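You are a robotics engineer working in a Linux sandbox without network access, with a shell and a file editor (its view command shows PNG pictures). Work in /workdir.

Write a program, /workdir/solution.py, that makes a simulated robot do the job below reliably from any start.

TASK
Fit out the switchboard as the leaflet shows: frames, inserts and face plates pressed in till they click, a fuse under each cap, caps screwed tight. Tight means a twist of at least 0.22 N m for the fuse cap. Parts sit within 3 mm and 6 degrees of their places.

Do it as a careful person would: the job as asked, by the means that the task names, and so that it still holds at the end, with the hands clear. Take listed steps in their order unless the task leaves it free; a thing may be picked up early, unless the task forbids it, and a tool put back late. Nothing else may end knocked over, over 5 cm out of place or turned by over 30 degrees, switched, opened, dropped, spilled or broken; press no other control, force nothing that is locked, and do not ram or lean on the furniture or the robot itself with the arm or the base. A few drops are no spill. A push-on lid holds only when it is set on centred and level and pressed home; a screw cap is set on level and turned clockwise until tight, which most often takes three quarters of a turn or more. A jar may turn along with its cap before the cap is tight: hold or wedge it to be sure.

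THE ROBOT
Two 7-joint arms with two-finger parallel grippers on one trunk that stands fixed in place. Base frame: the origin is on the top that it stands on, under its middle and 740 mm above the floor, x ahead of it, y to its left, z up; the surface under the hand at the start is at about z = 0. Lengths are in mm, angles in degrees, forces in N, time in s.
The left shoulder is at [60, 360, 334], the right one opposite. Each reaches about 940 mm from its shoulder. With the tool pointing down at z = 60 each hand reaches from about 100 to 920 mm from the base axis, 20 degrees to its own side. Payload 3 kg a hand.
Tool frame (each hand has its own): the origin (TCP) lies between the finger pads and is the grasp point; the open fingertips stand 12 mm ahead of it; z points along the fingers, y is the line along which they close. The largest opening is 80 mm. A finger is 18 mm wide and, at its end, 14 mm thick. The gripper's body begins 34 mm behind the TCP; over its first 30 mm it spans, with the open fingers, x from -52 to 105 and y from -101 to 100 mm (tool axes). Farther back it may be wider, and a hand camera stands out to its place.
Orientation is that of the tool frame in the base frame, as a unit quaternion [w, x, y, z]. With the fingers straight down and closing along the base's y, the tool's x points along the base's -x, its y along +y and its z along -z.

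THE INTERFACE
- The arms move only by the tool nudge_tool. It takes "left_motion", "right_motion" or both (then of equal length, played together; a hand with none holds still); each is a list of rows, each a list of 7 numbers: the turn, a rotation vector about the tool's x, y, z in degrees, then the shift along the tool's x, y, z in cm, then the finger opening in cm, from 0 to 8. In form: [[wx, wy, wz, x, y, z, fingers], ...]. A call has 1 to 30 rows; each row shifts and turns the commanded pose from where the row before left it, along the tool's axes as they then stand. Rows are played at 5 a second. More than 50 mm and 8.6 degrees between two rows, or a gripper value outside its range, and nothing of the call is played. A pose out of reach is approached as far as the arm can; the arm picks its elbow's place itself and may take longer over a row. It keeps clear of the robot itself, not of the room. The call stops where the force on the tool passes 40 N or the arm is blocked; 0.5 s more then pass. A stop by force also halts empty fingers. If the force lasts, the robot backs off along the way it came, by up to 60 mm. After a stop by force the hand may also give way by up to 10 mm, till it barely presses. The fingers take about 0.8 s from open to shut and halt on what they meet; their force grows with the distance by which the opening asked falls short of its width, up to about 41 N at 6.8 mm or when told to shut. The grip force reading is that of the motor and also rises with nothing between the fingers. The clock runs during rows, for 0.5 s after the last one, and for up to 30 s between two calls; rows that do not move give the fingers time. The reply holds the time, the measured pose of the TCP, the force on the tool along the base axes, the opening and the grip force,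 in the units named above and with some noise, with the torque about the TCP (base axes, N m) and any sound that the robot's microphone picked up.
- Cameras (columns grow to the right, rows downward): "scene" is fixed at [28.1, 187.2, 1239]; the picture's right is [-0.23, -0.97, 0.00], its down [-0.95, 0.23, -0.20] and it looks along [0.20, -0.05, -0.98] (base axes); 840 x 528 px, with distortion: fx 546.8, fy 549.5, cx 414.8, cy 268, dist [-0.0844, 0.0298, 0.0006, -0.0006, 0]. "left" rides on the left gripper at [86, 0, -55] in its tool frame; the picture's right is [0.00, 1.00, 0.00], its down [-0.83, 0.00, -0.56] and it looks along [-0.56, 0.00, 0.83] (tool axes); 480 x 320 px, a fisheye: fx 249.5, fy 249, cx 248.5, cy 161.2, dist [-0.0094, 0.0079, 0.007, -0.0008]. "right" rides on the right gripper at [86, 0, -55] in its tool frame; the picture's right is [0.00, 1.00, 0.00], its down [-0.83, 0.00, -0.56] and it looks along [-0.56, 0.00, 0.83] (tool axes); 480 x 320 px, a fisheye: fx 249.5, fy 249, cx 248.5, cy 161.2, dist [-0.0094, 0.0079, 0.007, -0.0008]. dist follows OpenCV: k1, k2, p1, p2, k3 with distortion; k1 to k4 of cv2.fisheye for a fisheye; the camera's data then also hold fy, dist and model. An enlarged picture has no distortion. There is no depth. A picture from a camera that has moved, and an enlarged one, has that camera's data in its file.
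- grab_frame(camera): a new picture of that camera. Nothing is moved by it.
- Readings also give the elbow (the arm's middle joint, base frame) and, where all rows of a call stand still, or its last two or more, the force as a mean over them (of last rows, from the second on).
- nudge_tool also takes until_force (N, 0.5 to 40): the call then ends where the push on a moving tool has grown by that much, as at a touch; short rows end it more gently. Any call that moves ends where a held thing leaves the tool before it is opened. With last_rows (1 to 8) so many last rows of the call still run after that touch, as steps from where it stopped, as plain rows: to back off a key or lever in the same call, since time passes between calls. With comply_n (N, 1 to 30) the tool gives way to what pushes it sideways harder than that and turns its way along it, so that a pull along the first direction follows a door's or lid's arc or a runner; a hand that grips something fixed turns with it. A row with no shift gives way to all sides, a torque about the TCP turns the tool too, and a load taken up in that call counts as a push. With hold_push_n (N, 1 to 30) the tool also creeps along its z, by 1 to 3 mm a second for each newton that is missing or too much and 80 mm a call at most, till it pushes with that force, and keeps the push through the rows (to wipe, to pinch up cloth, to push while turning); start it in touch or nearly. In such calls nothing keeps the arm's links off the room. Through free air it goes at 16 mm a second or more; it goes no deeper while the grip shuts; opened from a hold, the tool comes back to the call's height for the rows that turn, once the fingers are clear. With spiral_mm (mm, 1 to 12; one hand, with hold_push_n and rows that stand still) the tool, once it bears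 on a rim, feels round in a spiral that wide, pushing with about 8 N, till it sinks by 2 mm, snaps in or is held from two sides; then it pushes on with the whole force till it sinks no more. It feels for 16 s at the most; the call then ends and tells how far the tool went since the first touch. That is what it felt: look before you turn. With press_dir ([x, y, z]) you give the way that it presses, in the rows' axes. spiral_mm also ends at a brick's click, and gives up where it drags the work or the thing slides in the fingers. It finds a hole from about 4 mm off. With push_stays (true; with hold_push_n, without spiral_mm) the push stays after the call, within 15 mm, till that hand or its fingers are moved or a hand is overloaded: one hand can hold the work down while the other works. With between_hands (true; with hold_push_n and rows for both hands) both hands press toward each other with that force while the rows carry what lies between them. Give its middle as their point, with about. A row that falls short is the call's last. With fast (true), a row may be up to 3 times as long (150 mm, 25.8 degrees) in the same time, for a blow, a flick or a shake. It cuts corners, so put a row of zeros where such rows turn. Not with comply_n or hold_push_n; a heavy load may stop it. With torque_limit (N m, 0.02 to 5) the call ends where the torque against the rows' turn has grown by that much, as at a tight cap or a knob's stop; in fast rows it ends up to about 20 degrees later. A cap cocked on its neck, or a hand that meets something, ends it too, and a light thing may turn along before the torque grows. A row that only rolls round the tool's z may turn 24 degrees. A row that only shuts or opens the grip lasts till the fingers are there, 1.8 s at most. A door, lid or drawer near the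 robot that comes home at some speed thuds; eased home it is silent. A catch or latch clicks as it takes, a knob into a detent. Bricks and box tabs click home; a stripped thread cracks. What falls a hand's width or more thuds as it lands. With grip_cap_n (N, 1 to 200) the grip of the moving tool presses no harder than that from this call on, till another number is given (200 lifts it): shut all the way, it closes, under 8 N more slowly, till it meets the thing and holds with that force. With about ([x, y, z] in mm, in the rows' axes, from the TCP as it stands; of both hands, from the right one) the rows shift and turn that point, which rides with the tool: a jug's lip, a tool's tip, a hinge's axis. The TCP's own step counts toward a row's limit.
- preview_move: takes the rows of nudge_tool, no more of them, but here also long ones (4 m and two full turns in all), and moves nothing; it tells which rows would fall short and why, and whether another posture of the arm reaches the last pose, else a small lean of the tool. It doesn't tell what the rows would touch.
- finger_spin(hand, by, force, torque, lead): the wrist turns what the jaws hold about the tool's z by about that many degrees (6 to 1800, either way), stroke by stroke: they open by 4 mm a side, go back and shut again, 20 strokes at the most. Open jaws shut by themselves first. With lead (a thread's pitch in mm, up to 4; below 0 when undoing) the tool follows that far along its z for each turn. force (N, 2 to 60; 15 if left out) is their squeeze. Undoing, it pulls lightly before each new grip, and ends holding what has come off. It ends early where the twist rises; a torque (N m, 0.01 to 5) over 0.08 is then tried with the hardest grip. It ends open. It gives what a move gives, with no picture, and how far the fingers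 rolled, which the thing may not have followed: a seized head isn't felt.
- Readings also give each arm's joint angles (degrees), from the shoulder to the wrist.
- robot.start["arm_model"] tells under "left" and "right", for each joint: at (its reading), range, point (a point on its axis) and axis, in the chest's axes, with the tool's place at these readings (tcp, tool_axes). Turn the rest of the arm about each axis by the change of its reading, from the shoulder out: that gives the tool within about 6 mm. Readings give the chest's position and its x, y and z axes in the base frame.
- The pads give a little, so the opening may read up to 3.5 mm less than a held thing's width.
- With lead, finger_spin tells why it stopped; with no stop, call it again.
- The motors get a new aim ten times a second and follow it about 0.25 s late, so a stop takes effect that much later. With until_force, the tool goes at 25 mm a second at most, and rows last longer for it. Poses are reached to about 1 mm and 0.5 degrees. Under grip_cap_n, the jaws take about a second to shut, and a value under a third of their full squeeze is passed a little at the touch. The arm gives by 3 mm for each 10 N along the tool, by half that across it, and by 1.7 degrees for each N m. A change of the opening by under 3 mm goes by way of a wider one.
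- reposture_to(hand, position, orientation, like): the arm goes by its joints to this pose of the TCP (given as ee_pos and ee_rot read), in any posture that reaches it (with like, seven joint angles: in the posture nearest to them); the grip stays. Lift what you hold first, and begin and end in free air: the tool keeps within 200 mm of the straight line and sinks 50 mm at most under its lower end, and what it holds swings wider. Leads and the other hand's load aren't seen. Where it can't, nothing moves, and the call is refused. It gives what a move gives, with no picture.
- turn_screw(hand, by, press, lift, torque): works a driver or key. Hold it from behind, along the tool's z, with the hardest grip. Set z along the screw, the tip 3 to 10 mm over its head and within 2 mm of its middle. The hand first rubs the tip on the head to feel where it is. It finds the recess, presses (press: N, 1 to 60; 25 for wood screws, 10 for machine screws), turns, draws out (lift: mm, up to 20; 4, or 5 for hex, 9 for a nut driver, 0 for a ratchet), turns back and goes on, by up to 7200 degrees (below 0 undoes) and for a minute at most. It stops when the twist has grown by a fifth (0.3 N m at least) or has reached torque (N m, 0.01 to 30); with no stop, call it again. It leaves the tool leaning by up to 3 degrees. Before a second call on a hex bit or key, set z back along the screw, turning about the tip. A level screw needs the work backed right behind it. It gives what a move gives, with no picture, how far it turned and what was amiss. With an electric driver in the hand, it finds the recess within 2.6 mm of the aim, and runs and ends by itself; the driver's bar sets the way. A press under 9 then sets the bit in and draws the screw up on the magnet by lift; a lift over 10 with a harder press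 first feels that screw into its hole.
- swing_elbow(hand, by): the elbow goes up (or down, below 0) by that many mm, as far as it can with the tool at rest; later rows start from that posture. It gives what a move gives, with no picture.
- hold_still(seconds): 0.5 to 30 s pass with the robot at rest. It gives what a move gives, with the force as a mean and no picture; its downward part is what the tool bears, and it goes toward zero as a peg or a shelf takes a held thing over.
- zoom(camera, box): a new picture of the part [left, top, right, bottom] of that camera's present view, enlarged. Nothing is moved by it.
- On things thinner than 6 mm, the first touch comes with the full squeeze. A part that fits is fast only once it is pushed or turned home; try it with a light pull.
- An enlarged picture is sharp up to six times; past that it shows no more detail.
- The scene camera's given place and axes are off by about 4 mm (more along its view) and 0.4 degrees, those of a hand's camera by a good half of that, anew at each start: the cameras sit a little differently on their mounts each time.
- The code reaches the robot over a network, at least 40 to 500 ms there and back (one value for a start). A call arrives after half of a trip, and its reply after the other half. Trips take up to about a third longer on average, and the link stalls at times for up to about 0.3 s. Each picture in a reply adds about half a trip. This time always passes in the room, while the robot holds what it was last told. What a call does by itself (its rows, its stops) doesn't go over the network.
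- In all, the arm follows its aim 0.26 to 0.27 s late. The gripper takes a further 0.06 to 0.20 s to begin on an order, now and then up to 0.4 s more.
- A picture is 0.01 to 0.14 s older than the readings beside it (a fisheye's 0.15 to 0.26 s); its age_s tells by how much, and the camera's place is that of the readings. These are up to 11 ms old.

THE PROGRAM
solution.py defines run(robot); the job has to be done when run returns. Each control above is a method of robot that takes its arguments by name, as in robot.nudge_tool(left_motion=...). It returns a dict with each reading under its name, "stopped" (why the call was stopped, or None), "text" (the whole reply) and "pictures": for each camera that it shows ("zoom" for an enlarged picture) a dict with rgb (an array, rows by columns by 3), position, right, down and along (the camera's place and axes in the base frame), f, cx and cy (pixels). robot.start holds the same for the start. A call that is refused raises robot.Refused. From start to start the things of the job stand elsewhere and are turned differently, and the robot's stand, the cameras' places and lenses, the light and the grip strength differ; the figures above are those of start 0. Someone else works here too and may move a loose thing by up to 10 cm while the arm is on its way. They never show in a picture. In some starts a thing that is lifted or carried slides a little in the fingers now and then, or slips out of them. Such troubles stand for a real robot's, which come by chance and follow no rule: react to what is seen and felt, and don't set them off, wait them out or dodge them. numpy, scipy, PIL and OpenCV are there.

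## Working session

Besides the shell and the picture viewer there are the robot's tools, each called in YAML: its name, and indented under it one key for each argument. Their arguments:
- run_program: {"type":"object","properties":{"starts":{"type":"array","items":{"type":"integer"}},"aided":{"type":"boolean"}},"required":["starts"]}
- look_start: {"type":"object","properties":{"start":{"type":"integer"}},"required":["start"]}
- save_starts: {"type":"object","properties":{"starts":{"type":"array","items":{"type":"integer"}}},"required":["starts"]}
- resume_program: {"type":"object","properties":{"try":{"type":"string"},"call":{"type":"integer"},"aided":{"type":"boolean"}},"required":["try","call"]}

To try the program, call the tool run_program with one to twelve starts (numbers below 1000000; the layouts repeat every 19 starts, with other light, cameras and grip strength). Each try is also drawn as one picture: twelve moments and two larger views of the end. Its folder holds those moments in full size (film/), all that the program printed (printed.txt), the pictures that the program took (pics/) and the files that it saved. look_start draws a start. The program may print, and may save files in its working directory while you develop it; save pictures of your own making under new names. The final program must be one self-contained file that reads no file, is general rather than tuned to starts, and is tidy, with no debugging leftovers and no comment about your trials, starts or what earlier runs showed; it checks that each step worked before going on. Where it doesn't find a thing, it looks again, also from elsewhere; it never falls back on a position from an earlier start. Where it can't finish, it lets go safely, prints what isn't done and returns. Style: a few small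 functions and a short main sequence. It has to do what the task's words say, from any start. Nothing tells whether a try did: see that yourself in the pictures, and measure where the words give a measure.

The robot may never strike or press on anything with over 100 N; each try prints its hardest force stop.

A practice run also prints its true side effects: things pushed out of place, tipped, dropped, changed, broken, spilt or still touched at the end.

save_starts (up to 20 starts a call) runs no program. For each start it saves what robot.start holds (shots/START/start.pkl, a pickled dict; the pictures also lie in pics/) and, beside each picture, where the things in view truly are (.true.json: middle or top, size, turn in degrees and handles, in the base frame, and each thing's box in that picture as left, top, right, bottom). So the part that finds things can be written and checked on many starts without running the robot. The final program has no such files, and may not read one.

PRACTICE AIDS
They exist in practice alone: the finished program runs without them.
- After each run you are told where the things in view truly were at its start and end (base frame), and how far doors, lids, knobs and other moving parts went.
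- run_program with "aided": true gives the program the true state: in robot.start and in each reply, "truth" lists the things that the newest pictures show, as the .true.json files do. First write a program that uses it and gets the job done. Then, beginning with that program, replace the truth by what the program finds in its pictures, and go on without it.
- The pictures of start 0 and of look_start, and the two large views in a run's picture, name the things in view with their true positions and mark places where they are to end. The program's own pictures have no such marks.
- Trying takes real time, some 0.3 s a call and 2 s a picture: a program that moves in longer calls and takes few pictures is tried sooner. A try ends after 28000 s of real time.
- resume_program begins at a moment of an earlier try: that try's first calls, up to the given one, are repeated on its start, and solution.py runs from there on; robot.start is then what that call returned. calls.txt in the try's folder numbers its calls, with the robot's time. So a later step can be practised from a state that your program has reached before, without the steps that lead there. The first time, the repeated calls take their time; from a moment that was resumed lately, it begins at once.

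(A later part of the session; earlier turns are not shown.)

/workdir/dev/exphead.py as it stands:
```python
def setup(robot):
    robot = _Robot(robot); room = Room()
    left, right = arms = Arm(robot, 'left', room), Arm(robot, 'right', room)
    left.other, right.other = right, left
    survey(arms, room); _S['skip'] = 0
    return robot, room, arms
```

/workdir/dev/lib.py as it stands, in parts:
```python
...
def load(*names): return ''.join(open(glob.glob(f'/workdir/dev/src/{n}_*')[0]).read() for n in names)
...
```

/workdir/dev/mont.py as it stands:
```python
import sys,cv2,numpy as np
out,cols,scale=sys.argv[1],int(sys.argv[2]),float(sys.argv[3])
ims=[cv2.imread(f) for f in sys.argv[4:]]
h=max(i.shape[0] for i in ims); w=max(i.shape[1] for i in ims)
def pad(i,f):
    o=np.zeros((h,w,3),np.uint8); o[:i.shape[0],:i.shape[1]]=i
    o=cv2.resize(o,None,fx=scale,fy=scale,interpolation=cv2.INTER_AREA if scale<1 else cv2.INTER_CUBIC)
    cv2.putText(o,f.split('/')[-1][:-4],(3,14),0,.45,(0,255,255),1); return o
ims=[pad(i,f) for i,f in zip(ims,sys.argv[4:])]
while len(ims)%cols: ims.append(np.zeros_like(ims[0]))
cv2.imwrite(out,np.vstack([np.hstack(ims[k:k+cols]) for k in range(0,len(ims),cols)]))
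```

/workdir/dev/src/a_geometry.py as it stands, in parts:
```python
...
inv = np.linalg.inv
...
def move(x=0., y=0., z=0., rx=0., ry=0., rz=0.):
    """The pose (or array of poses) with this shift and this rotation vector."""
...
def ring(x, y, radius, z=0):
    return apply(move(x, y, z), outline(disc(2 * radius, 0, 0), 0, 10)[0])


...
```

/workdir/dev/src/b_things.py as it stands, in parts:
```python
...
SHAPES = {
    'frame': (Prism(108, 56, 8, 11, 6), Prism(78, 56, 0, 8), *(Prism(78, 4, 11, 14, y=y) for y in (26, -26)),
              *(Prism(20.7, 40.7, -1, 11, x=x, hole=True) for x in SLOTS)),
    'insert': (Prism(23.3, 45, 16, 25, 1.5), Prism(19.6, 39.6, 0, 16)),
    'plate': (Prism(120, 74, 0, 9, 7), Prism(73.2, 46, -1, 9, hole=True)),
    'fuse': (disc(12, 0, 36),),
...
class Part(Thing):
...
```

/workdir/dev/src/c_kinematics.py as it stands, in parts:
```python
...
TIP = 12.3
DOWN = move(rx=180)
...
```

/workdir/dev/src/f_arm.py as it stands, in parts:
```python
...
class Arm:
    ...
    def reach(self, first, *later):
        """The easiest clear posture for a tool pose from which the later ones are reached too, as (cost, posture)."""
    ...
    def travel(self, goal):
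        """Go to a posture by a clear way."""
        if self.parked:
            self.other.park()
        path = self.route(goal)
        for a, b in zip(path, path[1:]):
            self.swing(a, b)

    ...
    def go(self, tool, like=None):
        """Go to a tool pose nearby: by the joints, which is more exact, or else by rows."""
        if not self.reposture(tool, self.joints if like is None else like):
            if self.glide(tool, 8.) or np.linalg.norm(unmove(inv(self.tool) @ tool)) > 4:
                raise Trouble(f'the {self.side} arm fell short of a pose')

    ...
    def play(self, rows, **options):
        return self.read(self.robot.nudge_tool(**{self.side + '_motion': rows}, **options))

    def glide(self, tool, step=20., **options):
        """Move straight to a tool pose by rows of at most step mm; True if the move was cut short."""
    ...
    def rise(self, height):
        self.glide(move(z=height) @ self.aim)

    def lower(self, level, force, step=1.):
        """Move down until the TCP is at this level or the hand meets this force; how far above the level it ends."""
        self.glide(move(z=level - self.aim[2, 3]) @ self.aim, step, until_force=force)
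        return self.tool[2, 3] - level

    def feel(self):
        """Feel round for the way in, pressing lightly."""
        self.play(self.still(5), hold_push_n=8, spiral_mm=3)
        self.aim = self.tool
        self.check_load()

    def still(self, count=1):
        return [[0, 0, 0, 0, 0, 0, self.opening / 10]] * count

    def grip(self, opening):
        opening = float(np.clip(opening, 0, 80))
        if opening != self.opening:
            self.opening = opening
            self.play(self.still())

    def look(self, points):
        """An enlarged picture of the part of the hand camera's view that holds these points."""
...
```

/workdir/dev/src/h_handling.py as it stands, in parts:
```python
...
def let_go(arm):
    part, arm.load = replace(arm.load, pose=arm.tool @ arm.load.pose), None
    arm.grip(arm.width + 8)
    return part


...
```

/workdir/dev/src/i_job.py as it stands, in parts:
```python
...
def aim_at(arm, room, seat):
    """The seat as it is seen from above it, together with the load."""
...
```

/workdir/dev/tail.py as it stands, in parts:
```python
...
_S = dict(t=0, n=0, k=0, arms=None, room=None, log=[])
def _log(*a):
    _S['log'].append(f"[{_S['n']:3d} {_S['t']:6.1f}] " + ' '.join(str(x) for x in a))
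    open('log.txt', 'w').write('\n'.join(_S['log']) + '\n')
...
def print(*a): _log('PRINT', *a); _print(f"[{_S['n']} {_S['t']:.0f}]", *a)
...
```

```bash
cd /workdir; dev/log 028_start8 383 470; ls runs/028_start8 runs/028_start8/film
```

```text
383 measure blank [0.86 0.72 -0. -0. 0. 0.04] sup 0.70
383 STEP plate [338.5 328.1 52.]
385 found plate [502. 374.3 0. 0. 0. 2.5] score 0.87 [-0.31 -0.07 0.72 0.73 nan]
385 grasp left cost 19 w 74 80 STAGE z [-0. 0. -1.] hover 55 [0. 15. -2. 147. 2. 18. -0.]
392 measure plate [-0.81 -0.57 -0. 0. -0. 0.44] sup 0.89
394 nudge_ l until_=5 [505.5, 374.2, 15.5] F [-0.2, -0.5, -0.3] w 80.0 
400 measure plate [-0.8 -0.93 -0. 0.04 -0.01 0.02] sup 0.75
402 nudge_ l until_=4 [399.8, -199.2, 20.0] F [0.9, 0.7, 0.8] w 73.3 
403 nudge_ l until_=3 [399.9, -199.2, 14.8] F [1.1, -0.1, 0.5] w 73.3 row 7: F changed by as much as was
405 set down [399.9 -194.8 0.2 -0. -0.1 -89.8]
408 found plate [486. 518.3 0. 0. 0. 10.] score 0.87 [-0.32 -0.05 0.64 0.68 nan]
408 grasp left cost 18 w 74 80 STAGE z [-0. 0. -1.] hover 55 [-14. 17. -6. 145. 5. 19. -14.]
410 measure plate [-0.05 -0.52 0. 0. -0. 0.27] sup 0.90
412 nudge_ l until_=5 [491.2, 518.5, 16.2] F [0.1, -0.8, -0.3] w 79.8 
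419 measure plate [-0.82 -0.93 -0. 0.04 -0.08 0.02] sup 0.66
421 nudge_ l until_=4 [600.5, -78.9, 19.6] F [0.6, 0.1, 0.1] w 73.4 
422 nudge_ l until_=3 [601.2, -79.3, 14.4] F [0.3, -1.1, 1.2] w 73.4 row 9: F changed by as much as was
424 set down [601.2 -75. -0.5 -0.1 0.1 -90.]
427 found plate [475. 652.3 0. 0. 0. 100.8] score 0.86 [-0.31 -0.07 0.64 0.66 nan]
427 grasp left cost 19 w 74 80 STAGE z [0. 0. -1.] hover 55 [-31. 21. -3. 136. 3. 23. -116.]
429 measure plate [-1.74 0.39 -0. 0. -0. -0.02] sup 0.91
431 nudge_ l until_=5 [473.9, 649.0, 14.8] F [-0.8, -0.2, 0.4] w 80.0 
437 measure plate [0.11 -0.77 -0. 0.02 -0.06 0.11] sup 0.77
439 nudge_ l until_=4 [279.7, -79.3, 19.7] F [0.0, 0.8, -0.2] w 73.3 
440 nudge_ l until_=3 [279.9, -78.6, 14.7] F [-0.6, -0.4, 0.8] w 73.3 row 6: F changed by as much as was
442 set down [279.9 -74.6 0.2 0. -0.1 90.2]
444 found plate [279.9 -74.6 0. 0. 0. 90.] score 0.88 [-0.3 -0.07 0.52 0.53 0.58]
444 grasp right cost 8 w 74 80 ready z [-0. 0. -1.] hover 55 [46. 7. 6. 162. -4. 11. -35.]
448 measure plate [0.48 0.13 -0. 0. 0. -0.33] sup 0.90
450 nudge_ r until_=5 [280.3, -74.7, 16.3] F [-0.6, 0.7, -0.7] w 79.8 
457 measure plate [0.36 0.05 -0. 0.03 -0.05 0.2] sup 0.70
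457 seat [-1.34 -0.12 -0.01 0.05 0.03 -0.31] level 66.8
458 repost r rel [0.3 0.2 8.6] F [0.0, -0.3, 1.4] w 73.4 
459 repost r rel [0.1 0.4 5.5] F [-0.3, -1.1, 3.8] w 73.4 
460 nudge_ r spiral=3 rel [0.3 -0.5 0.2] F [-0.5, -0.1, 0.9] w 73.4 row 5: it sank and bears again, or went: [0.2, -1.1, -5.6]
461 nudge_ r until_=8 rel [0.3 -0.1 0.1] F [1.0, -0.6, 0.3] w 73.4 row 3: F changed by as much as was
462 nudge_ r rel [0.4 -0. 0.1] F [0.9, 0.3, 0.1] w 80.3 
463 nudge_ r rel [0.7 0.4 16.3] F [-0.4, 0.3, -0.5] w 80.3 
464 nudge_ r rel [0.8 0.5 16.3] F [-0.8, 0.8, -1.0] w 51.9 
465 repost r rel [-0.5 0.2 14.1] F [0.6, -0.2, 0.1] w 51.9 
466 nudge_ r until_=6 rel [0.2 -0.5 7.1] F [-0.3, -0.5, 0.7] w 51.9 row 8: F changed by as much as was
467 nudge_ r until_=15 rel [0.2 -0.3 7.] F [-0.5, -1.1, 1.3] w 51.9 row 8: F changed by as much as was
468 nudge_ r until_=30 rel [0.5 0.8 6.7] F [-5.1, -14.2, 22.4] w 52.2 
468 PRINT the plate did not click; trying again
runs/028_start8:
calls.txt
film
film.png
log.txt
o023_1_board.jpg
o026_2_board.jpg
o028_3_board.jpg
o033_4_board.jpg
o035_5_board.jpg
o037_6_board.jpg
o041_7_board.jpg
o044_8_board.jpg
o047_9_board.jpg
o052_10_board.jpg
o060_11_frame.jpg
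o066_12_frame.jpg
o074_13_frame.jpg
o074_14_frame.jpg
o086_15_frame.jpg
o094_16_frame.jpg
o094_17_seat.jpg
o100_18_frame.jpg
o106_19_frame.jpg
o114_20_frame.jpg
o126_21_frame.jpg
o134_22_frame.jpg
o134_23_seat.jpg
o140_24_frame.jpg
o147_25_frame.jpg
o156_26_frame.jpg
o156_27_seat.jpg
o162_28_frame.jpg
o168_29_insert.jpg
o177_30_insert.jpg
o177_31_seat.jpg
o188_32_insert.jpg
o194_33_insert.jpg
o202_34_insert.jpg
o202_35_seat.jpg
o212_36_insert.jpg
o217_37_insert.jpg
o226_38_insert.jpg
o226_39_seat.jpg
o237_40_insert.jpg
o243_41_insert.jpg
o252_42_insert.jpg
o252_43_seat.jpg
o262_44_insert.jpg
o268_45_insert.jpg
o276_46_insert.jpg
o276_47_seat.jpg
o286_48_insert.jpg
o292_49_insert.jpg
o302_50_insert.jpg
o302_51_seat.jpg
o312_52_insert.jpg
o318_53_insert.jpg
o326_54_insert.jpg
o326_55_seat.jpg
o336_56_insert.jpg
o341_57_insert.jpg
o349_58_insert.jpg
o349_59_seat.jpg
o359_60_insert.jpg
o364_61_insert.jpg
o373_62_insert.jpg
o373_63_seat.jpg
o383_64_insert.jpg
o392_65_plate.jpg
o400_66_plate.jpg
o410_67_plate.jpg
o419_68_plate.jpg
o429_69_plate.jpg
o437_70_plate.jpg
o448_71_plate.jpg
o457_72_plate.jpg
o457_73_seat.jpg
o477_74_plate.jpg
o486_75_plate.jpg
o486_76_seat.jpg
o493_77_plate.jpg
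o493_78_seat.jpg
o500_79_plate.jpg
o500_80_seat.jpg
o508_81_plate.jpg
o518_82_plate.jpg
o527_83_plate.jpg
o527_84_seat.jpg
o534_85_plate.jpg
o534_86_seat.jpg
o541_87_plate.jpg
o541_88_seat.jpg
o550_89_plate.jpg
o559_90_plate.jpg
o569_91_plate.jpg
o569_92_seat.jpg
o576_93_plate.jpg
o576_94_seat.jpg
o583_95_plate.jpg
o583_96_seat.jpg
o592_97_plate.jpg
o601_98_plate.jpg
o611_100_seat.jpg
o611_99_plate.jpg
o618_101_plate.jpg
o618_102_seat.jpg
o625_103_plate.jpg
o625_104_seat.jpg
o634_105_plate.jpg
o643_106_plate.jpg
o653_107_plate.jpg
o653_108_seat.jpg
o660_109_plate.jpg
o660_110_seat.jpg
o667_111_plate.jpg
o667_112_seat.jpg
o676_113_plate.jpg
o685_114_plate.jpg
o695_115_plate.jpg
o695_116_seat.jpg
o702_117_plate.jpg
o702_118_seat.jpg
o709_119_plate.jpg
o709_120_seat.jpg
o718_121_plate.jpg
pics
printed.txt
solution.py
state00.pkl
state01.pkl
state02.pkl
state03.pkl
state04.pkl
state05.pkl
state06.pkl
state07.pkl
state08.pkl
state09.pkl
state10.pkl
state11.pkl
state12.pkl

runs/028_start8/film:
00_0s.png
01_43s.png
02_97s.png
03_153s.png
04_243s.png
05_337s.png
06_524s.png
07_718s.png
08_886s.png
09_1044s.png
10_1301s.png
11_1448s.png
```

```bash
cd /workdir; grep -n "^\[46[0-8]" runs/028_start8/log.txt | cut -c1-330; ls runs/028_start8/pics | head -5; ls pics | head -30; ls shots | head -30; ls /tmp/*.png /tmp/*.jpg 2>/dev/null | head -50
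```

```text
250:[460  849.4]     nudge_ r spiral=3 rel [ 0.3 -0.5  0.2] F [-0.5, -0.1, 0.9] w 73.4 row 5: it sank and bears again, or went: [0.2, -1.1, -5.6]
251:[461  851.2]     nudge_ r until_=8 rel [ 0.3 -0.1  0.1] F [1.0, -0.6, 0.3] w 73.4 row 3: F changed by as much as was
252:[462  852.6]     nudge_ r rel [ 0.4 -0.   0.1] F [0.9, 0.3, 0.1] w 80.3 
253:[463  853.6]     nudge_ r rel [ 0.7  0.4 16.3] F [-0.4, 0.3, -0.5] w 80.3 
254:[464  855.1]     nudge_ r rel [ 0.8  0.5 16.3] F [-0.8, 0.8, -1.0] w 51.9 
255:[465  856.2]     repost r rel [-0.5  0.2 14.1] F [0.6, -0.2, 0.1] w 51.9 
256:[466  859.0]     nudge_ r until_=6 rel [ 0.2 -0.5  7.1] F [-0.3, -0.5, 0.7] w 51.9 row 8: F changed by as much as was
257:[467  861.5]     nudge_ r until_=15 rel [ 0.2 -0.3  7. ] F [-0.5, -1.1, 1.3] w 51.9 row 8: F changed by as much as was
258:[468  864.9]     nudge_ r until_=30 rel [0.5 0.8 6.7] F [-5.1, -14.2, 22.4] w 52.2 
259:[468  864.9] PRINT the plate did not click; trying again
000_left.json
000_left.png
000_right.json
000_right.png
000_scene.json
a.png
m0.png
m12.png
m16.png
m4.png
m8.png
0
1
10
11
12
13
14
15
16
17
18
2
3
4
5
6
7
8
9
/tmp/m.png
```

View /workdir/runs/028_start8/o486_76_seat.jpg

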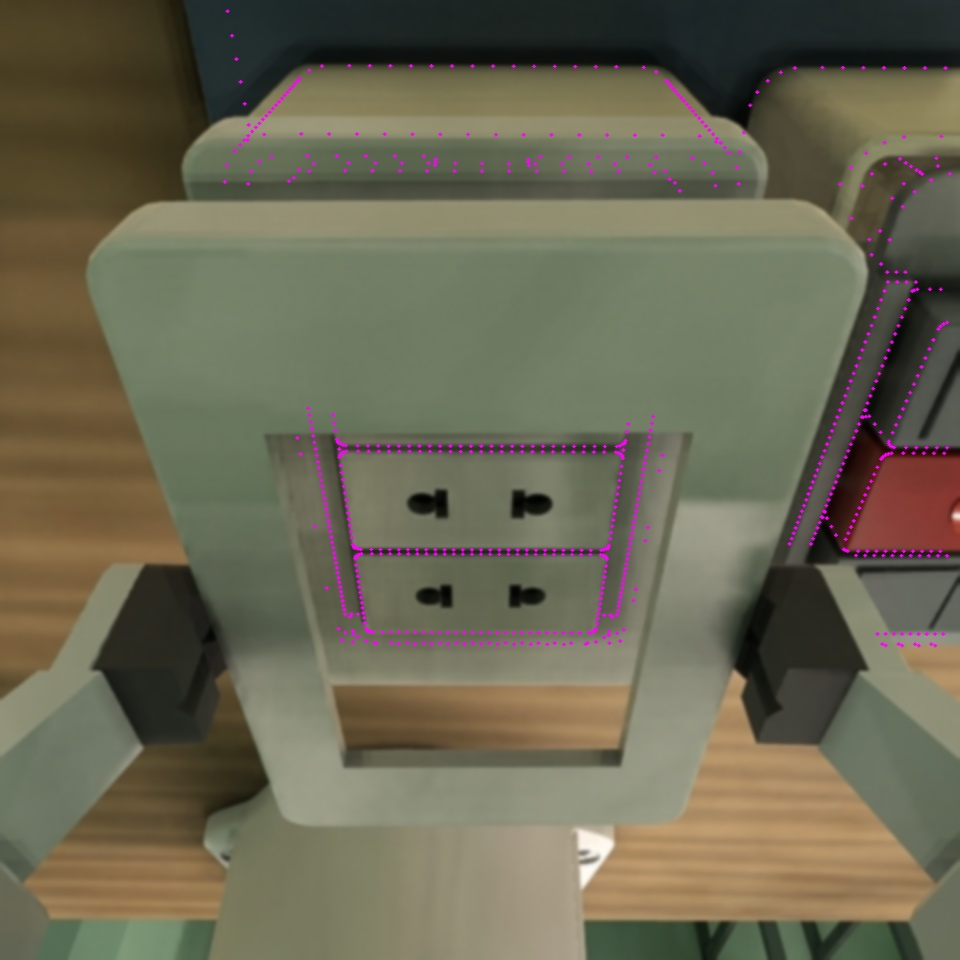

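```bash
cd /workdir; for r in 002 003 004 005; do echo $r; ls runs/${r}*/pics | head -30 | tr '\n' ' '; echo; done; cat shots/5/pics/*scene*.true.json | python -c "
import json,sys
d=json.load(sys.stdin)
for t in (d if isinstance(d,list) else d.get('things',d)): print(t)" | cut -c1-260 | head -40
```

```text
002
000_left.json 000_left.png 000_right.json 000_right.png 000_scene.json 000_scene.png 001_zoom.json 001_zoom.png 002_zoom.json 002_zoom.png 003_zoom.json 003_zoom.png 004_zoom.json 004_zoom.png 005_zoom.json 005_zoom.png 006_zoom.json 006_zoom.png 007_zoom.json 007_zoom.png 008_zoom.json 008_zoom.png 
003
000_left.json 000_left.png 000_right.json 000_right.png 000_scene.json 000_scene.png 006_right.json 006_right.png 007_zoom.json 007_zoom.png 011_right.json 011_right.png 
004
000_left.json 000_left.png 000_right.json 000_right.png 000_scene.json 000_scene.png 013_zoom.json 013_zoom.png 015_zoom.json 015_zoom.png 021_zoom.json 021_zoom.png 024_zoom.json 024_zoom.png 027_zoom.json 027_zoom.png 030_zoom.json 030_zoom.png 033_zoom.json 033_zoom.png 038_zoom.json 038_zoom.png 042_zoom.json 042_zoom.png 044_zoom.json 044_zoom.png 046_zoom.json 046_zoom.png 048_zoom.json 048_zoom.png 
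005
000_left.json 000_left.png 000_right.json 000_right.png 000_scene.json 000_scene.png 005_zoom.json 005_zoom.png 007_zoom.json 007_zoom.png 009_zoom.json 009_zoom.png 012_zoom.json 012_zoom.png 016_zoom.json 016_zoom.png 019_right.json 019_right.png 021_zoom.json 021_zoom.png 024_right.json 024_right.png 025_zoom.json 025_zoom.png 030_zoom.json 030_zoom.png 033_zoom.json 033_zoom.png 034_zoom.json 034_zoom.png 
{'name': 'cartridge fuse', 'centre': [458.0, 65.0, 18.0], 'size': [12.0, 12.0, 36.0], 'yaw': 111.0, 'tilt': 0, 'foot_top_z': [0.0, 36.0], 'box': [467, 182, 472, 193]}
{'name': 'cartridge fuse', 'centre': [276.0, 14.0, 18.0], 'size': [12.0, 12.0, 36.0], 'yaw': -82.0, 'tilt': 0, 'foot_top_z': [0.0, 36.0], 'box': [504, 243, 510, 253]}
{'name': 'black mounting frame', 'centre': [108.0, 544.0, 7.0], 'size': [56.0, 108.0, 14.0], 'yaw': 99.0, 'tilt': 0, 'foot_top_z': [0.0, 14.0], 'box': [287, 335, 322, 385]}
{'name': 'socket insert', 'centre': [493.0, -155.0, 13.0], 'size': [45.0, 23.0, 25.0], 'yaw': 121.0, 'tilt': 0, 'foot_top_z': [0.0, 25.0], 'box': [538, 151, 557, 170]}
{'name': 'socket insert', 'centre': [113.0, 104.0, 13.0], 'size': [45.0, 23.0, 25.0], 'yaw': -48.0, 'tilt': 0, 'foot_top_z': [0.0, 25.0], 'box': [479, 307, 497, 329]}
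{'name': 'socket insert', 'centre': [319.0, -231.0, 13.0], 'size': [45.0, 23.0, 25.0], 'yaw': 166.0, 'tilt': 0, 'foot_top_z': [0.0, 25.0], 'box': [590, 204, 602, 224]}
{'name': 'face plate', 'centre': [490.0, 234.0, 5.0], 'size': [74.0, 120.0, 9.0], 'yaw': -171.0, 'tilt': 0, 'foot_top_z': [0.0, 9.0], 'box': [376, 171, 428, 209]}
{'name': 'grey mounting frame', 'centre': [182.0, 683.0, 7.0], 'size': [56.0, 108.0, 14.0], 'yaw': -37.0, 'tilt': 0, 'foot_top_z': [0.0, 14.0], 'box': [216, 322, 266, 360]}
{'name': 'switch insert', 'centre': [413.0, -160.0, 13.0], 'size': [45.0, 23.0, 25.0], 'yaw': -128.0, 'tilt': 0, 'foot_top_z': [0.0, 25.0], 'box': [549, 179, 568, 196]}
{'name': 'pilot lamp', 'centre': [403.0, -23.0, 13.0], 'size': [45.0, 23.0, 25.0], 'yaw': -121.0, 'tilt': 0, 'foot_top_z': [0.0, 25.0], 'box': [498, 192, 518, 208]}
{'name': 'switch insert', 'centre': [526.0, 12.0, 13.0], 'size': [45.0, 23.0, 25.0], 'yaw': -156.0, 'tilt': 0, 'foot_top_z': [0.0, 25.0], 'box': [474, 151, 491, 172]}
{'name': 'face plate', 'centre': [438.0, 548.0, 5.0], 'size': [74.0, 120.0, 9.0], 'yaw': -84.0, 'tilt': 0, 'foot_top_z': [0.0, 9.0], 'box': [264, 207, 303, 258]}
{'name': 'green mounting frame', 'centre': [280.0, 498.0, 7.0], 'size': [56.0, 108.0, 14.0], 'yaw': -25.0, 'tilt': 0, 'foot_top_z': [0.0, 14.0], 'box': [288, 271, 325, 300]}
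{'name': 'blank insert', 'centre': [173.0, -276.0, 13.0], 'size': [45.0, 23.0, 25.0], 'yaw': -26.0, 'tilt': 0, 'foot_top_z': [0.0, 25.0], 'box': [624, 253, 637, 274]}
{'name': 'bell push', 'centre': [502.0, -241.0, 13.0], 'size': [45.0, 23.0, 25.0], 'yaw': -165.0, 'tilt': 0, 'foot_top_z': [0.0, 25.0], 'box': [569, 142, 586, 162]}
{'name': 'blank insert', 'centre': [585.0, -135.0, 13.0], 'size': [45.0, 23.0, 25.0], 'yaw': 122.0, 'tilt': 0, 'foot_top_z': [0.0, 25.0], 'box': [522, 123, 540, 142]}
```

```bash
cd /workdir; cat runs/002*/calls.txt | cut -c1-160; python dev/mont.py /tmp/m.png 3 0.8 runs/002*/pics/00[1-6]_zoom.png
```

```text
1 0.1 s zoom
2 0.3 s zoom
3 0.4 s zoom
4 0.5 s zoom
5 0.7 s zoom
6 0.8 s zoom
7 1.0 s zoom
8 1.1 s zoom
```

View /tmp/m.png

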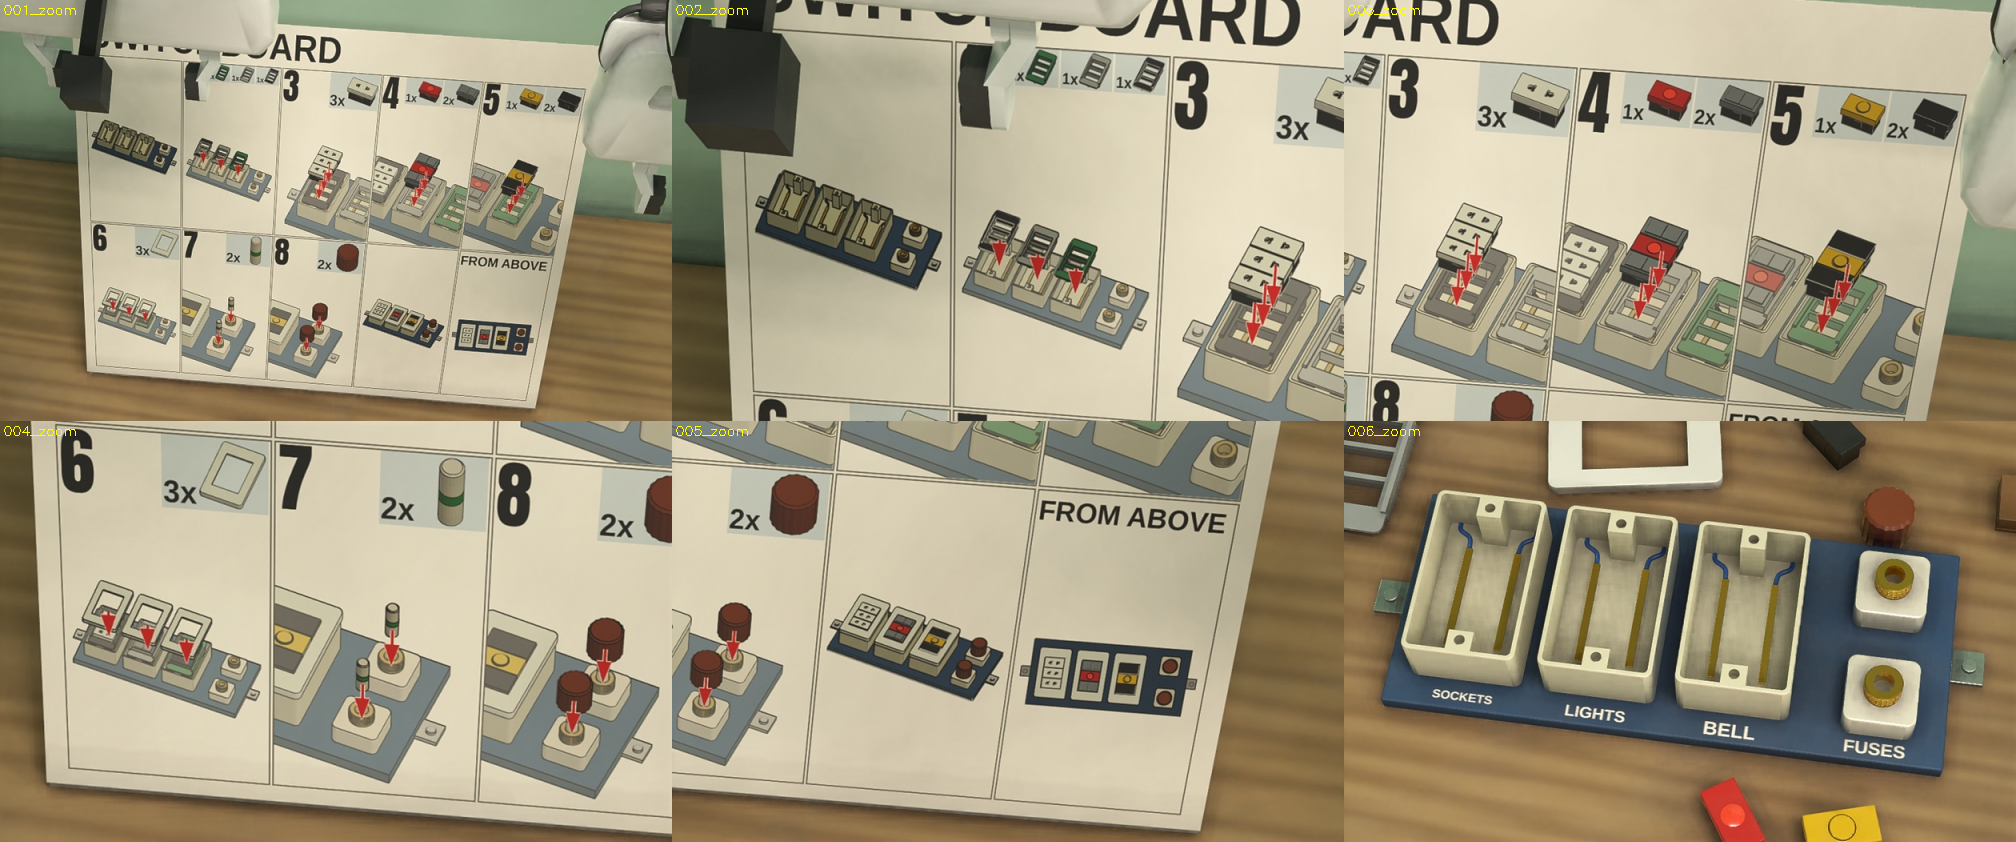

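```bash
cd /workdir; dev/res 028_start8 12; cat > /tmp/e1.py <<'EOF'
def run(robot):
    robot, room, arms = setup(robot)
    arm = arms[1]; arm.opening = 52.
    seat = room.board.pose @ move(-1.3, 86, 52)
    _S['ref'] = seat[:3, 3] + [0, 0, TIP]
    arm.rise(20)
    tool = min([seat @ move(z=9 + TIP, rz=t) @ DOWN for t in (0, 180)], key=lambda t: np.linalg.norm(t - arm.tool))
    arm.go(move(z=4) @ tool)
    for f in (10, 20, 30):
        arm.play(arm.still(20), hold_push_n=f); arm.aim = arm.tool
        if 'snap' in arm.heard: break
    arm.rise(20)
    if 'snap' not in arm.heard:
        arm.grip(0)
        for x in (48, -48):
            arm.go(move(z=20) @ tool @ move(x)); arm.go(move(z=3) @ tool @ move(x))
            for f in (10, 25):
                arm.play(arm.still(20), hold_push_n=f); arm.aim = arm.tool
            arm.rise(20)
    arm.grip(80)
    arm.go(move(z=20) @ tool); arm.go(move(z=-6) @ tool)
    arm.grip(0)
    arm.glide(move(z=3) @ arm.aim, 1., until_force=8)
    arm.glide(move(z=-3) @ arm.aim, 1., until_force=8)
    arm.grip(80); arm.rise(60)
    arm.look(ring(*seat[:2, 3], 65, 60))
EOF
dev/exp /tmp/e1.py
```

```text
383 699.4
1352 solution.py
```

resume_program:
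  try: "028_start8"
  call: 468

```text
start 8: the program ran to its end; ended at 909 s after 26 calls; force stops 0; side effects: none; picture: runs/029_start8/film.png
truly, at the start (base frame, mm): cartridge fuse middle [78.0, -58.0, 18.0], turned 87.0 degrees; cartridge fuse middle [578.0, -195.0, 18.0], turned -81.0 degrees; black mounting frame middle [320.0, 596.0, 7.0], turned -5.0 degrees; socket insert middle [181.0, 75.0, 13.0], turned 157.0 degrees; socket insert middle [411.0, -140.0, 13.0], turned -120.0 degrees; socket insert middle [500.0, -127.0, 13.0], turned -91.0 degrees; face plate middle [502.0, 374.0, 5.0], turned -87.0 degrees; grey mounting frame middle [73.0, 545.0, 7.0], turned -20.0 degrees; switch insert middle [591.0, -17.0, 13.0], turned -71.0 degrees; pilot lamp middle [347.0, -226.0, 13.0], turned 60.0 degrees; switch insert middle [179.0, -46.0, 13.0], turned -175.0 degrees; face plate middle [487.0, 518.0, 5.0], turned -80.0 degrees; green mounting frame middle [288.0, 471.0, 7.0], turned 59.0 degrees; blank insert middle [468.0, 116.0, 13.0], turned 140.0 degrees; bell push middle [604.0, -106.0, 13.0], turned -103.0 degrees; blank insert middle [254.0, -87.0, 13.0], turned -36.0 degrees
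truly, at the end (base frame, mm): cartridge fuse middle [78.0, -58.0, 18.0], turned 87.0 degrees; cartridge fuse middle [578.0, -195.0, 18.0], turned -81.0 degrees; black mounting frame middle [340.0, 328.0, 51.0], turned -90.0 degrees; socket insert middle [364.0, 328.0, 52.0], turned -89.0 degrees; socket insert middle [340.0, 328.0, 52.0], turned -90.0 degrees; socket insert middle [316.0, 328.0, 52.0], turned 90.0 degrees; face plate middle [399.0, -196.0, 5.0], turned 180.0 degrees; grey mounting frame middle [340.0, 242.0, 51.0], turned 90.0 degrees; switch insert middle [316.0, 242.0, 52.0], turned 91.0 degrees; pilot lamp middle [340.0, 242.0, 52.0], turned 90.0 degrees; switch insert middle [364.0, 242.0, 52.0], turned -90.0 degrees; face plate middle [600.0, -76.0, 5.0], turned 180.0 degrees; green mounting frame middle [340.0, 156.0, 51.0], turned -90.0 degrees; blank insert middle [364.0, 156.0, 52.0], turned 90.0 degrees; bell push middle [340.0, 156.0, 52.0], turned -90.0 degrees; blank insert middle [314.0, 155.0, 60.0], turned 90.0 degrees
```

```bash
cd /workdir; cut -c1-260 runs/029_start8/log.txt | tail -n +2; cat runs/029_start8/printed.txt | tail -5; ls runs/029_start8 runs/029_start8/pics | tail -20
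```

```text
[384  851.0]     nudge_ r rel [ 3.2 -0.5 15.6] F [-0.2, 0.6, 1.1] w 52.0 
[385  852.1]     repost r rel [ 0.3 -0.1 13.3] F [0.2, 0.5, -0.1] w 52.0 
[386  856.9]     nudge_ r rel [0.1 0.  9.3] F [-2.3, -4.6, 10.0] w 52.0 
[387  861.7]     nudge_ r rel [0.4 0.1 9.2] F [-5.3, -10.8, 19.0] w 52.0 
[388  866.6]     nudge_ r rel [1.  0.1 9.1] F [-6.0, -16.1, 28.8] w 52.0 
[389  867.6]     nudge_ r rel [ 0.1  0.3 14.8] F [-0.4, 0.6, -0.5] w 52.2 
[390  869.7]     nudge_ r rel [ 0.1  0.6 15.2] F [1.1, 0.6, -0.5] w 0.0 
[392  872.1]     repost r rel [48.  -0.2 11.5] F [0.4, -0.5, 0.1] w 0.0 
[393  877.0]     nudge_ r rel [48.4  0.5  9.4] F [-1.6, -1.9, 7.9] w 0.0 
[394  881.9]     nudge_ r rel [48.5  0.7  9.2] F [-6.3, -12.0, 24.3] w 0.0 
[395  882.9]     nudge_ r rel [49.   0.3 14.1] F [0.1, 0.5, 0.1] w 0.0 
[397  885.4]     repost r rel [-47.7   0.   12.3] F [0.9, 0.4, 1.2] w 0.0 
[398  890.3]     nudge_ r rel [-47.4   0.4   9.3] F [-0.7, -2.0, 9.7] w 0.0 
[399  895.2]     nudge_ r rel [-47.3   0.6   9. ] F [-4.3, -11.2, 26.1] w 0.0 
[400  896.4]     nudge_ r rel [-47.5  -0.4  15.8] F [-0.1, 0.0, 0.2] w 0.0 
[401  898.1]     nudge_ r rel [-47.4  -0.6  15.4] F [0.5, 0.6, 0.0] w 79.7 
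[403  900.5]     repost r rel [0.3 0.2 3. ] F [0.0, 0.6, 0.5] w 79.7 
[404  902.3]     nudge_ r rel [ 0.3 -0.1  2.9] F [-0.3, -0.4, 0.0] w 73.6 
[405  904.0]     nudge_ r until_=8 rel [0.1 0.5 6. ] F [-0.7, -0.2, 0.6] w 73.6 
[406  905.7]     nudge_ r until_=8 rel [0.2 0.4 2.9] F [-0.4, -0.2, 0.3] w 73.6 
[407  906.9]     nudge_ r rel [0.2 0.4 2.9] F [0.9, -0.1, -0.2] w 80.0 
runs/029_start8:
calls.txt
film
film.png
log.txt
pics
printed.txt
solution.py

runs/029_start8/pics:
548_zoom.json
548_zoom.png
```

View /workdir/runs/029_start8/film.png

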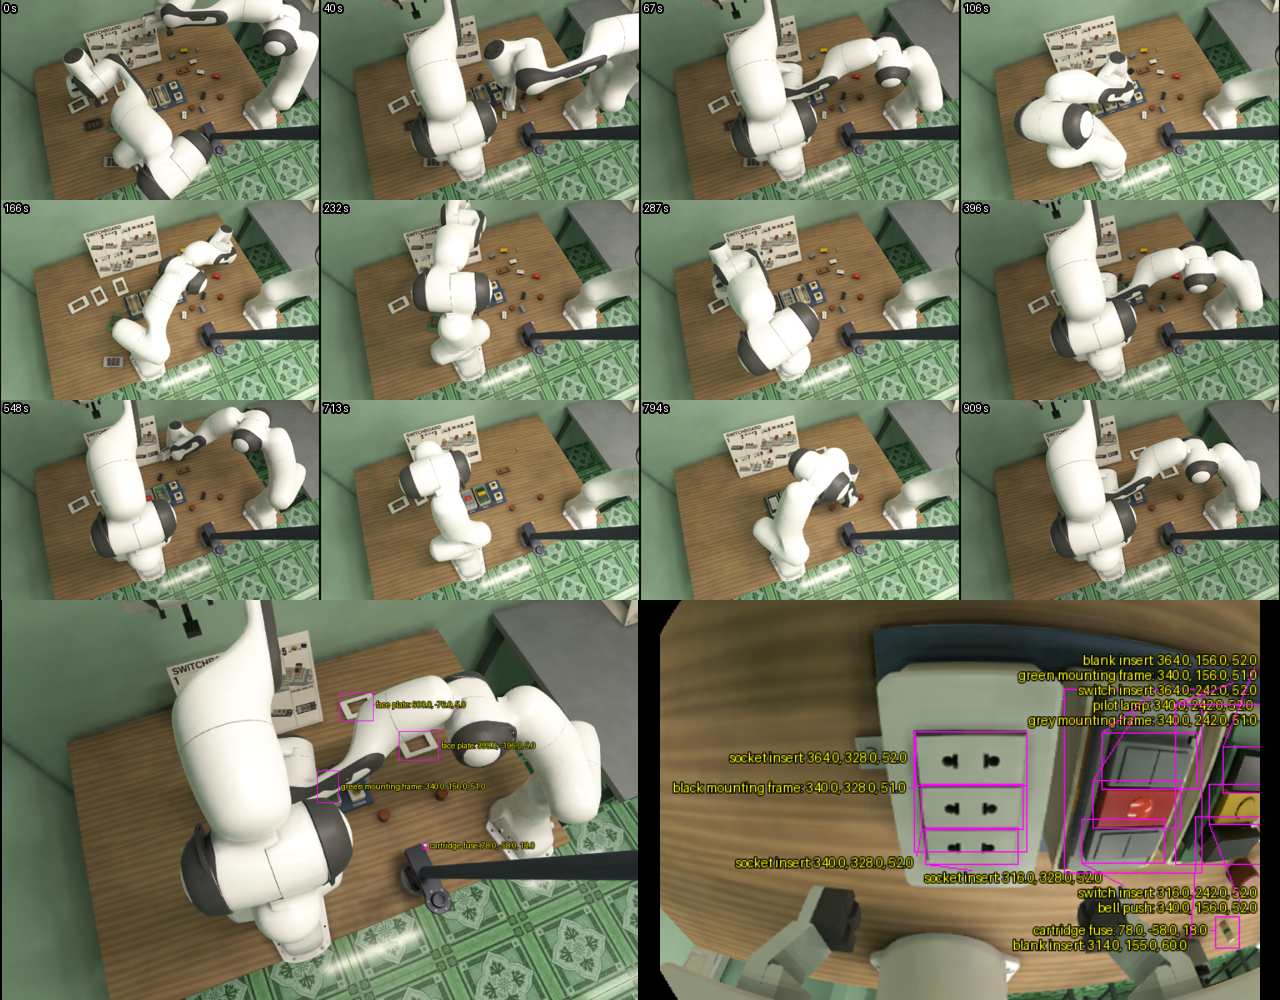

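View /workdir/runs/029_start8/pics/548_zoom.png

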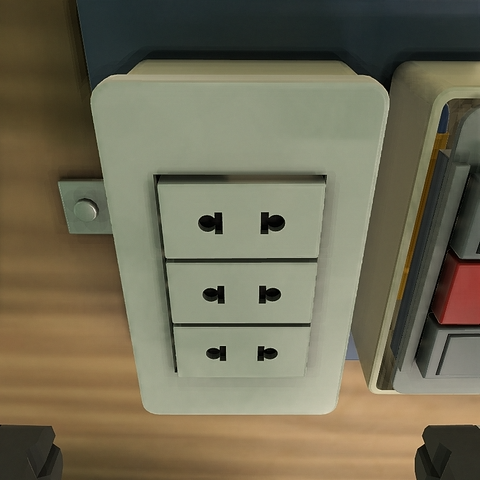

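```bash
cd /workdir; cat > /tmp/e1.py <<'EOF'
def near_tool(arm, pose):
    return min([pose @ move(rz=t) @ DOWN for t in (0, 180)], key=lambda t: np.linalg.norm(t - arm.tool))
def press(arm, seat):
    _S['ref'] = seat[:3, 3] + [0, 0, TIP]
    arm.rise(20); arm.grip(52)
    tool = near_tool(arm, seat @ move(z=9 + TIP))
    arm.go(move(z=14) @ tool); arm.go(move(z=3) @ tool)
    arm.play(arm.still(25), hold_push_n=30, comply_n=2); arm.aim = arm.tool
    if 'snap' not in arm.heard:
        for d in (9, 10.5, 12):
            try: arm.go(move(z=-d) @ tool)
            except Trouble as e: _log(e); break
            if 'snap' in arm.heard: break
    arm.go(move(z=14) @ tool)
    return 'snap' in arm.heard
def take(arm, room, seat):
    arm.grip(80); tool = near_tool(arm, seat @ move(z=2.3 + TIP))
    arm.go(move(z=20) @ tool); arm.go(tool); arm.grip(0)
    arm.load = Part(SHAPES['plate'], inv(tool) @ seat, 'plate'); arm.rise(50)
def put(arm, room, seat):
    tool = seat @ inv(arm.load.pose)
    q = arm.reach(move(z=55) @ tool, tool)[1]; arm.travel(q)
    arm.go(move(z=25) @ tool); seen = aim_at(arm, room, seat); tool = seen @ inv(arm.load.pose)
    arm.go(move(z=8) @ tool); arm.go(move(z=3.5) @ tool)
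    if arm.force[2] > 2.5: arm.feel()
    arm.lower(tool[2, 3] - 4, 8, 1.5)
    if arm.tool[2, 3] - tool[2, 3] > 1.5: arm.feel()
    let_go(arm)
def run(robot):
    robot, room, arms = setup(robot)
    arm = arms[1]; arm.opening = 52.
    seat = room.board.pose @ move(-1.3, 86, 52)
    if press(arm, seat): return
    take(arm, room, seat)
    try:
        put(arm, room, seat @ move(rz=180))
    except Exception as e:
        _log('no 180', e); put(arm, room, seat)
    if press(arm, seat): return
    take(arm, room, seat)
    seat = room.board.pose @ move(-1.3, 0, 52)
    seat = min([seat, seat @ move(rz=180)], key=lambda s: np.linalg.norm(s @ inv(arm.load.pose) - arm.tool))
    put(arm, room, seat)
    press(arm, seat)
    arm.rise(60)
    arm.look(ring(*seat[:2, 3], 65, 60))
EOF
dev/exp /tmp/e1.py
```

```text
1372 solution.py
```

resume_program:
  try: "028_start8"
  call: 468

```text
start 8: the program ran to its end; ended at 977 s after 58 calls; force stops 0; side effects: none; picture: runs/030_start8/film.png
truly, at the start (base frame, mm): cartridge fuse middle [78.0, -58.0, 18.0], turned 87.0 degrees; cartridge fuse middle [578.0, -195.0, 18.0], turned -81.0 degrees; black mounting frame middle [320.0, 596.0, 7.0], turned -5.0 degrees; socket insert middle [181.0, 75.0, 13.0], turned 157.0 degrees; socket insert middle [411.0, -140.0, 13.0], turned -120.0 degrees; socket insert middle [500.0, -127.0, 13.0], turned -91.0 degrees; face plate middle [502.0, 374.0, 5.0], turned -87.0 degrees; grey mounting frame middle [73.0, 545.0, 7.0], turned -20.0 degrees; switch insert middle [591.0, -17.0, 13.0], turned -71.0 degrees; pilot lamp middle [347.0, -226.0, 13.0], turned 60.0 degrees; switch insert middle [179.0, -46.0, 13.0], turned -175.0 degrees; face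 plate middle [487.0, 518.0, 5.0], turned -80.0 degrees; green mounting frame middle [288.0, 471.0, 7.0], turned 59.0 degrees; blank insert middle [468.0, 116.0, 13.0], turned 140.0 degrees; bell push middle [604.0, -106.0, 13.0], turned -103.0 degrees; blank insert middle [254.0, -87.0, 13.0], turned -36.0 degrees
truly, at the end (base frame, mm): cartridge fuse middle [78.0, -58.0, 18.0], turned 87.0 degrees; cartridge fuse middle [578.0, -195.0, 18.0], turned -81.0 degrees; black mounting frame middle [340.0, 328.0, 51.0], turned -90.0 degrees; socket insert middle [364.0, 328.0, 52.0], turned -89.0 degrees; socket insert middle [340.0, 328.0, 52.0], turned -90.0 degrees; socket insert middle [316.0, 328.0, 52.0], turned 90.0 degrees; face plate middle [399.0, -196.0, 5.0], turned 180.0 degrees; grey mounting frame middle [340.0, 242.0, 51.0], turned 90.0 degrees; switch insert middle [316.0, 242.0, 52.0], turned 91.0 degrees; pilot lamp middle [340.0, 242.0, 52.0], turned 90.0 degrees; switch insert middle [364.0, 242.0, 52.0], turned -90.0 degrees; face plate middle [600.0, -76.0, 5.0], turned 180.0 degrees; green mounting frame middle [340.0, 156.0, 51.0], turned -90.0 degrees; blank insert middle [364.0, 156.0, 52.0], turned 90.0 degrees; bell push middle [340.0, 156.0, 52.0], turned -90.0 degrees; blank insert middle [314.0, 155.0, 60.0], turned 90.0 degrees
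```

```bash
cd /workdir; dev/log 030 384 999
```

```text
384 nudge_ r rel [3.2 -0.5 15.6] F [-0.2, 0.6, 1.1] w 52.0 
385 repost r rel [0.3 0.1 23.2] F [0.2, 0.5, -0.1] w 52.0 
386 repost r rel [-0. 0.1 11.8] F [-1.0, 0.1, -0.2] w 52.0 
387 nudge_ r rel [0.5 0.4 9.2] F [0.3, -0.9, 31.0] w 52.3 
388 repost r rel [0.5 0.5 9.3] F [-2.6, -5.4, 16.1] w 52.3 
389 repost r rel [0.6 0.6 9.3] F [-3.1, -7.9, 20.3] w 52.3 
390 repost r rel [0.6 0.6 9.3] F [-4.2, -9.1, 22.5] w 52.3 
391 repost r rel [0.4 -0.4 21.9] F [0.0, -0.6, 0.8] w 52.0 
392 nudge_ r rel [0.5 -0.3 22.9] F [0.5, 0.2, 0.3] w 80.1 
393 repost r rel [0.5 -0.3 22.9] F [0.2, 0.4, -0.5] w 80.1 
394 repost r rel [0.8 0.4 2.9] F [0.7, -0.2, 0.1] w 80.1 
395 nudge_ r rel [0.7 -0.2 2.4] F [0.0, -0.6, 1.2] w 73.2 
402 measure plate [2.59 -0.03 0. -0.03 -0.1 -0.01] sup 0.68
402 measure plate [-0.04 0.01 0.48 -0.04 0.24 0.19] sup 0.56
402 seat [-0.47 0.07 0.02 0.03 0.02 0.33] level 67.1
403 repost r rel [0.1 0.2 8.3] F [0.0, 0.3, 0.1] w 73.2 
404 repost r rel [0.1 0. 4.7] F [0.8, -0.5, 2.0] w 73.2 
405 nudge_ r until_=8 rel [0.1 0.4 3.7] F [0.2, -0.4, 0.8] w 73.2 row 5: F changed by as much as was
406 nudge_ r spiral=3 rel [-8.7 -1.1 2.2] F [-0.8, 7.6, 2.3] w 73.2 went: [-10.4, -1.4, -1.1]
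407 nudge_ r rel [-8.7 -1. 2.2] F [0.9, 0.8, -0.2] w 79.9 
408 nudge_ r rel [-8. -2.8 21.3] F [0.8, 0.2, 0.0] w 79.9 
409 nudge_ r rel [-8. -2.7 21.2] F [0.9, 0.1, 0.6] w 52.1 
410 repost r rel [0.5 -0.1 22.2] F [-0.8, 0.3, 0.2] w 52.1 
411 repost r rel [0.5 0.8 14.] F [0.5, 1.0, 2.8] w 52.1 
412 nudge_ r rel [-0. 1.2 12.8] F [-1.6, 1.8, 29.4] w 52.1 
413 repost r rel [0.6 1.6 13.1] F [-4.7, -10.0, 23.4] w 52.1 
414 repost r rel [0.6 1.7 13.] F [-2.7, -9.1, 25.9] w 52.1 
415 repost r rel [0.7 1.7 13.] F [-3.9, -10.1, 26.7] w 52.1 
416 repost r rel [0.1 0.1 22.4] F [0.1, -0.4, 0.3] w 52.1 
417 nudge_ r rel [0.2 0.2 22.5] F [-0.5, 0.3, -1.1] w 80.1 
418 repost r rel [0.2 0.2 22.5] F [0.1, -0.9, 0.2] w 80.1 
419 repost r rel [0.4 0.2 2.] F [0.4, 0.1, 0.4] w 80.1 
420 nudge_ r rel [0.4 0.2 2.] F [-0.2, 0.7, 0.0] w 73.1 
424 measure plate [4.82 0.28 -0. -0. 0.01 -0.11] sup 0.33
424 measure plate [-0.01 -0.09 -3.23 0. 0.31 -0.06] sup 0.40
424 measure plate [12.35 -0.32 -3.36 -0.37 -4.04 0.07] sup 0.79
424 seat [0.82 0.04 0.02 0. -0.01 -0.38] level 62.4
425 repost r rel [-0.2 -0.1 8.6] F [0.0, -1.0, -1.2] w 73.1 
426 repost r rel [0.4 0.2 5.1] F [-1.0, -0.9, 3.8] w 73.1 
427 nudge_ r spiral=3 rel [0.2 -1. 2.4] F [0.7, 0.8, 0.6] w 73.1 row 5: it sank and bears again, or went: [-0.1, -1.2, -2.7]
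428 nudge_ r until_=8 rel [0.3 -1.1 2.3] F [0.2, 0.1, 0.9] w 73.1 row 4: F changed by as much as was
429 nudge_ r spiral=3 rel [0.3 -1.1 2.6] F [0.8, 5.9, -2.4] w 73.5 went: [0.0, 0.1, 0.3]
430 nudge_ r rel [0.3 -0.9 2.3] F [-0.4, -0.2, 0.0] w 79.8 
431 nudge_ r rel [15.1 -3.3 20.7] F [-0.5, -0.1, 0.8] w 79.8 
432 nudge_ r rel [14.9 -3.2 20.5] F [0.0, 0.8, 0.3] w 52.2 
433 repost r rel [0.6 -0.4 23.4] F [-0.3, -0.4, 0.2] w 52.2 
434 repost r rel [0.5 0.3 11.6] F [-0.1, -0.6, -0.2] w 52.2 
435 nudge_ r rel [0.7 1.3 9.1] F [-0.4, 0.4, 30.1] w 52.4 
436 repost r rel [0.8 1.3 9.2] F [-3.0, -5.5, 16.5] w 52.4 
437 repost r rel [0.8 1.4 9.2] F [-4.2, -7.8, 21.2] w 52.4 
438 repost r rel [0.8 1.5 9.2] F [-3.5, -5.8, 21.6] w 52.4 
439 repost r rel [-0.1 -0.5 22.3] F [0.1, -0.3, -1.1] w 51.8 
```

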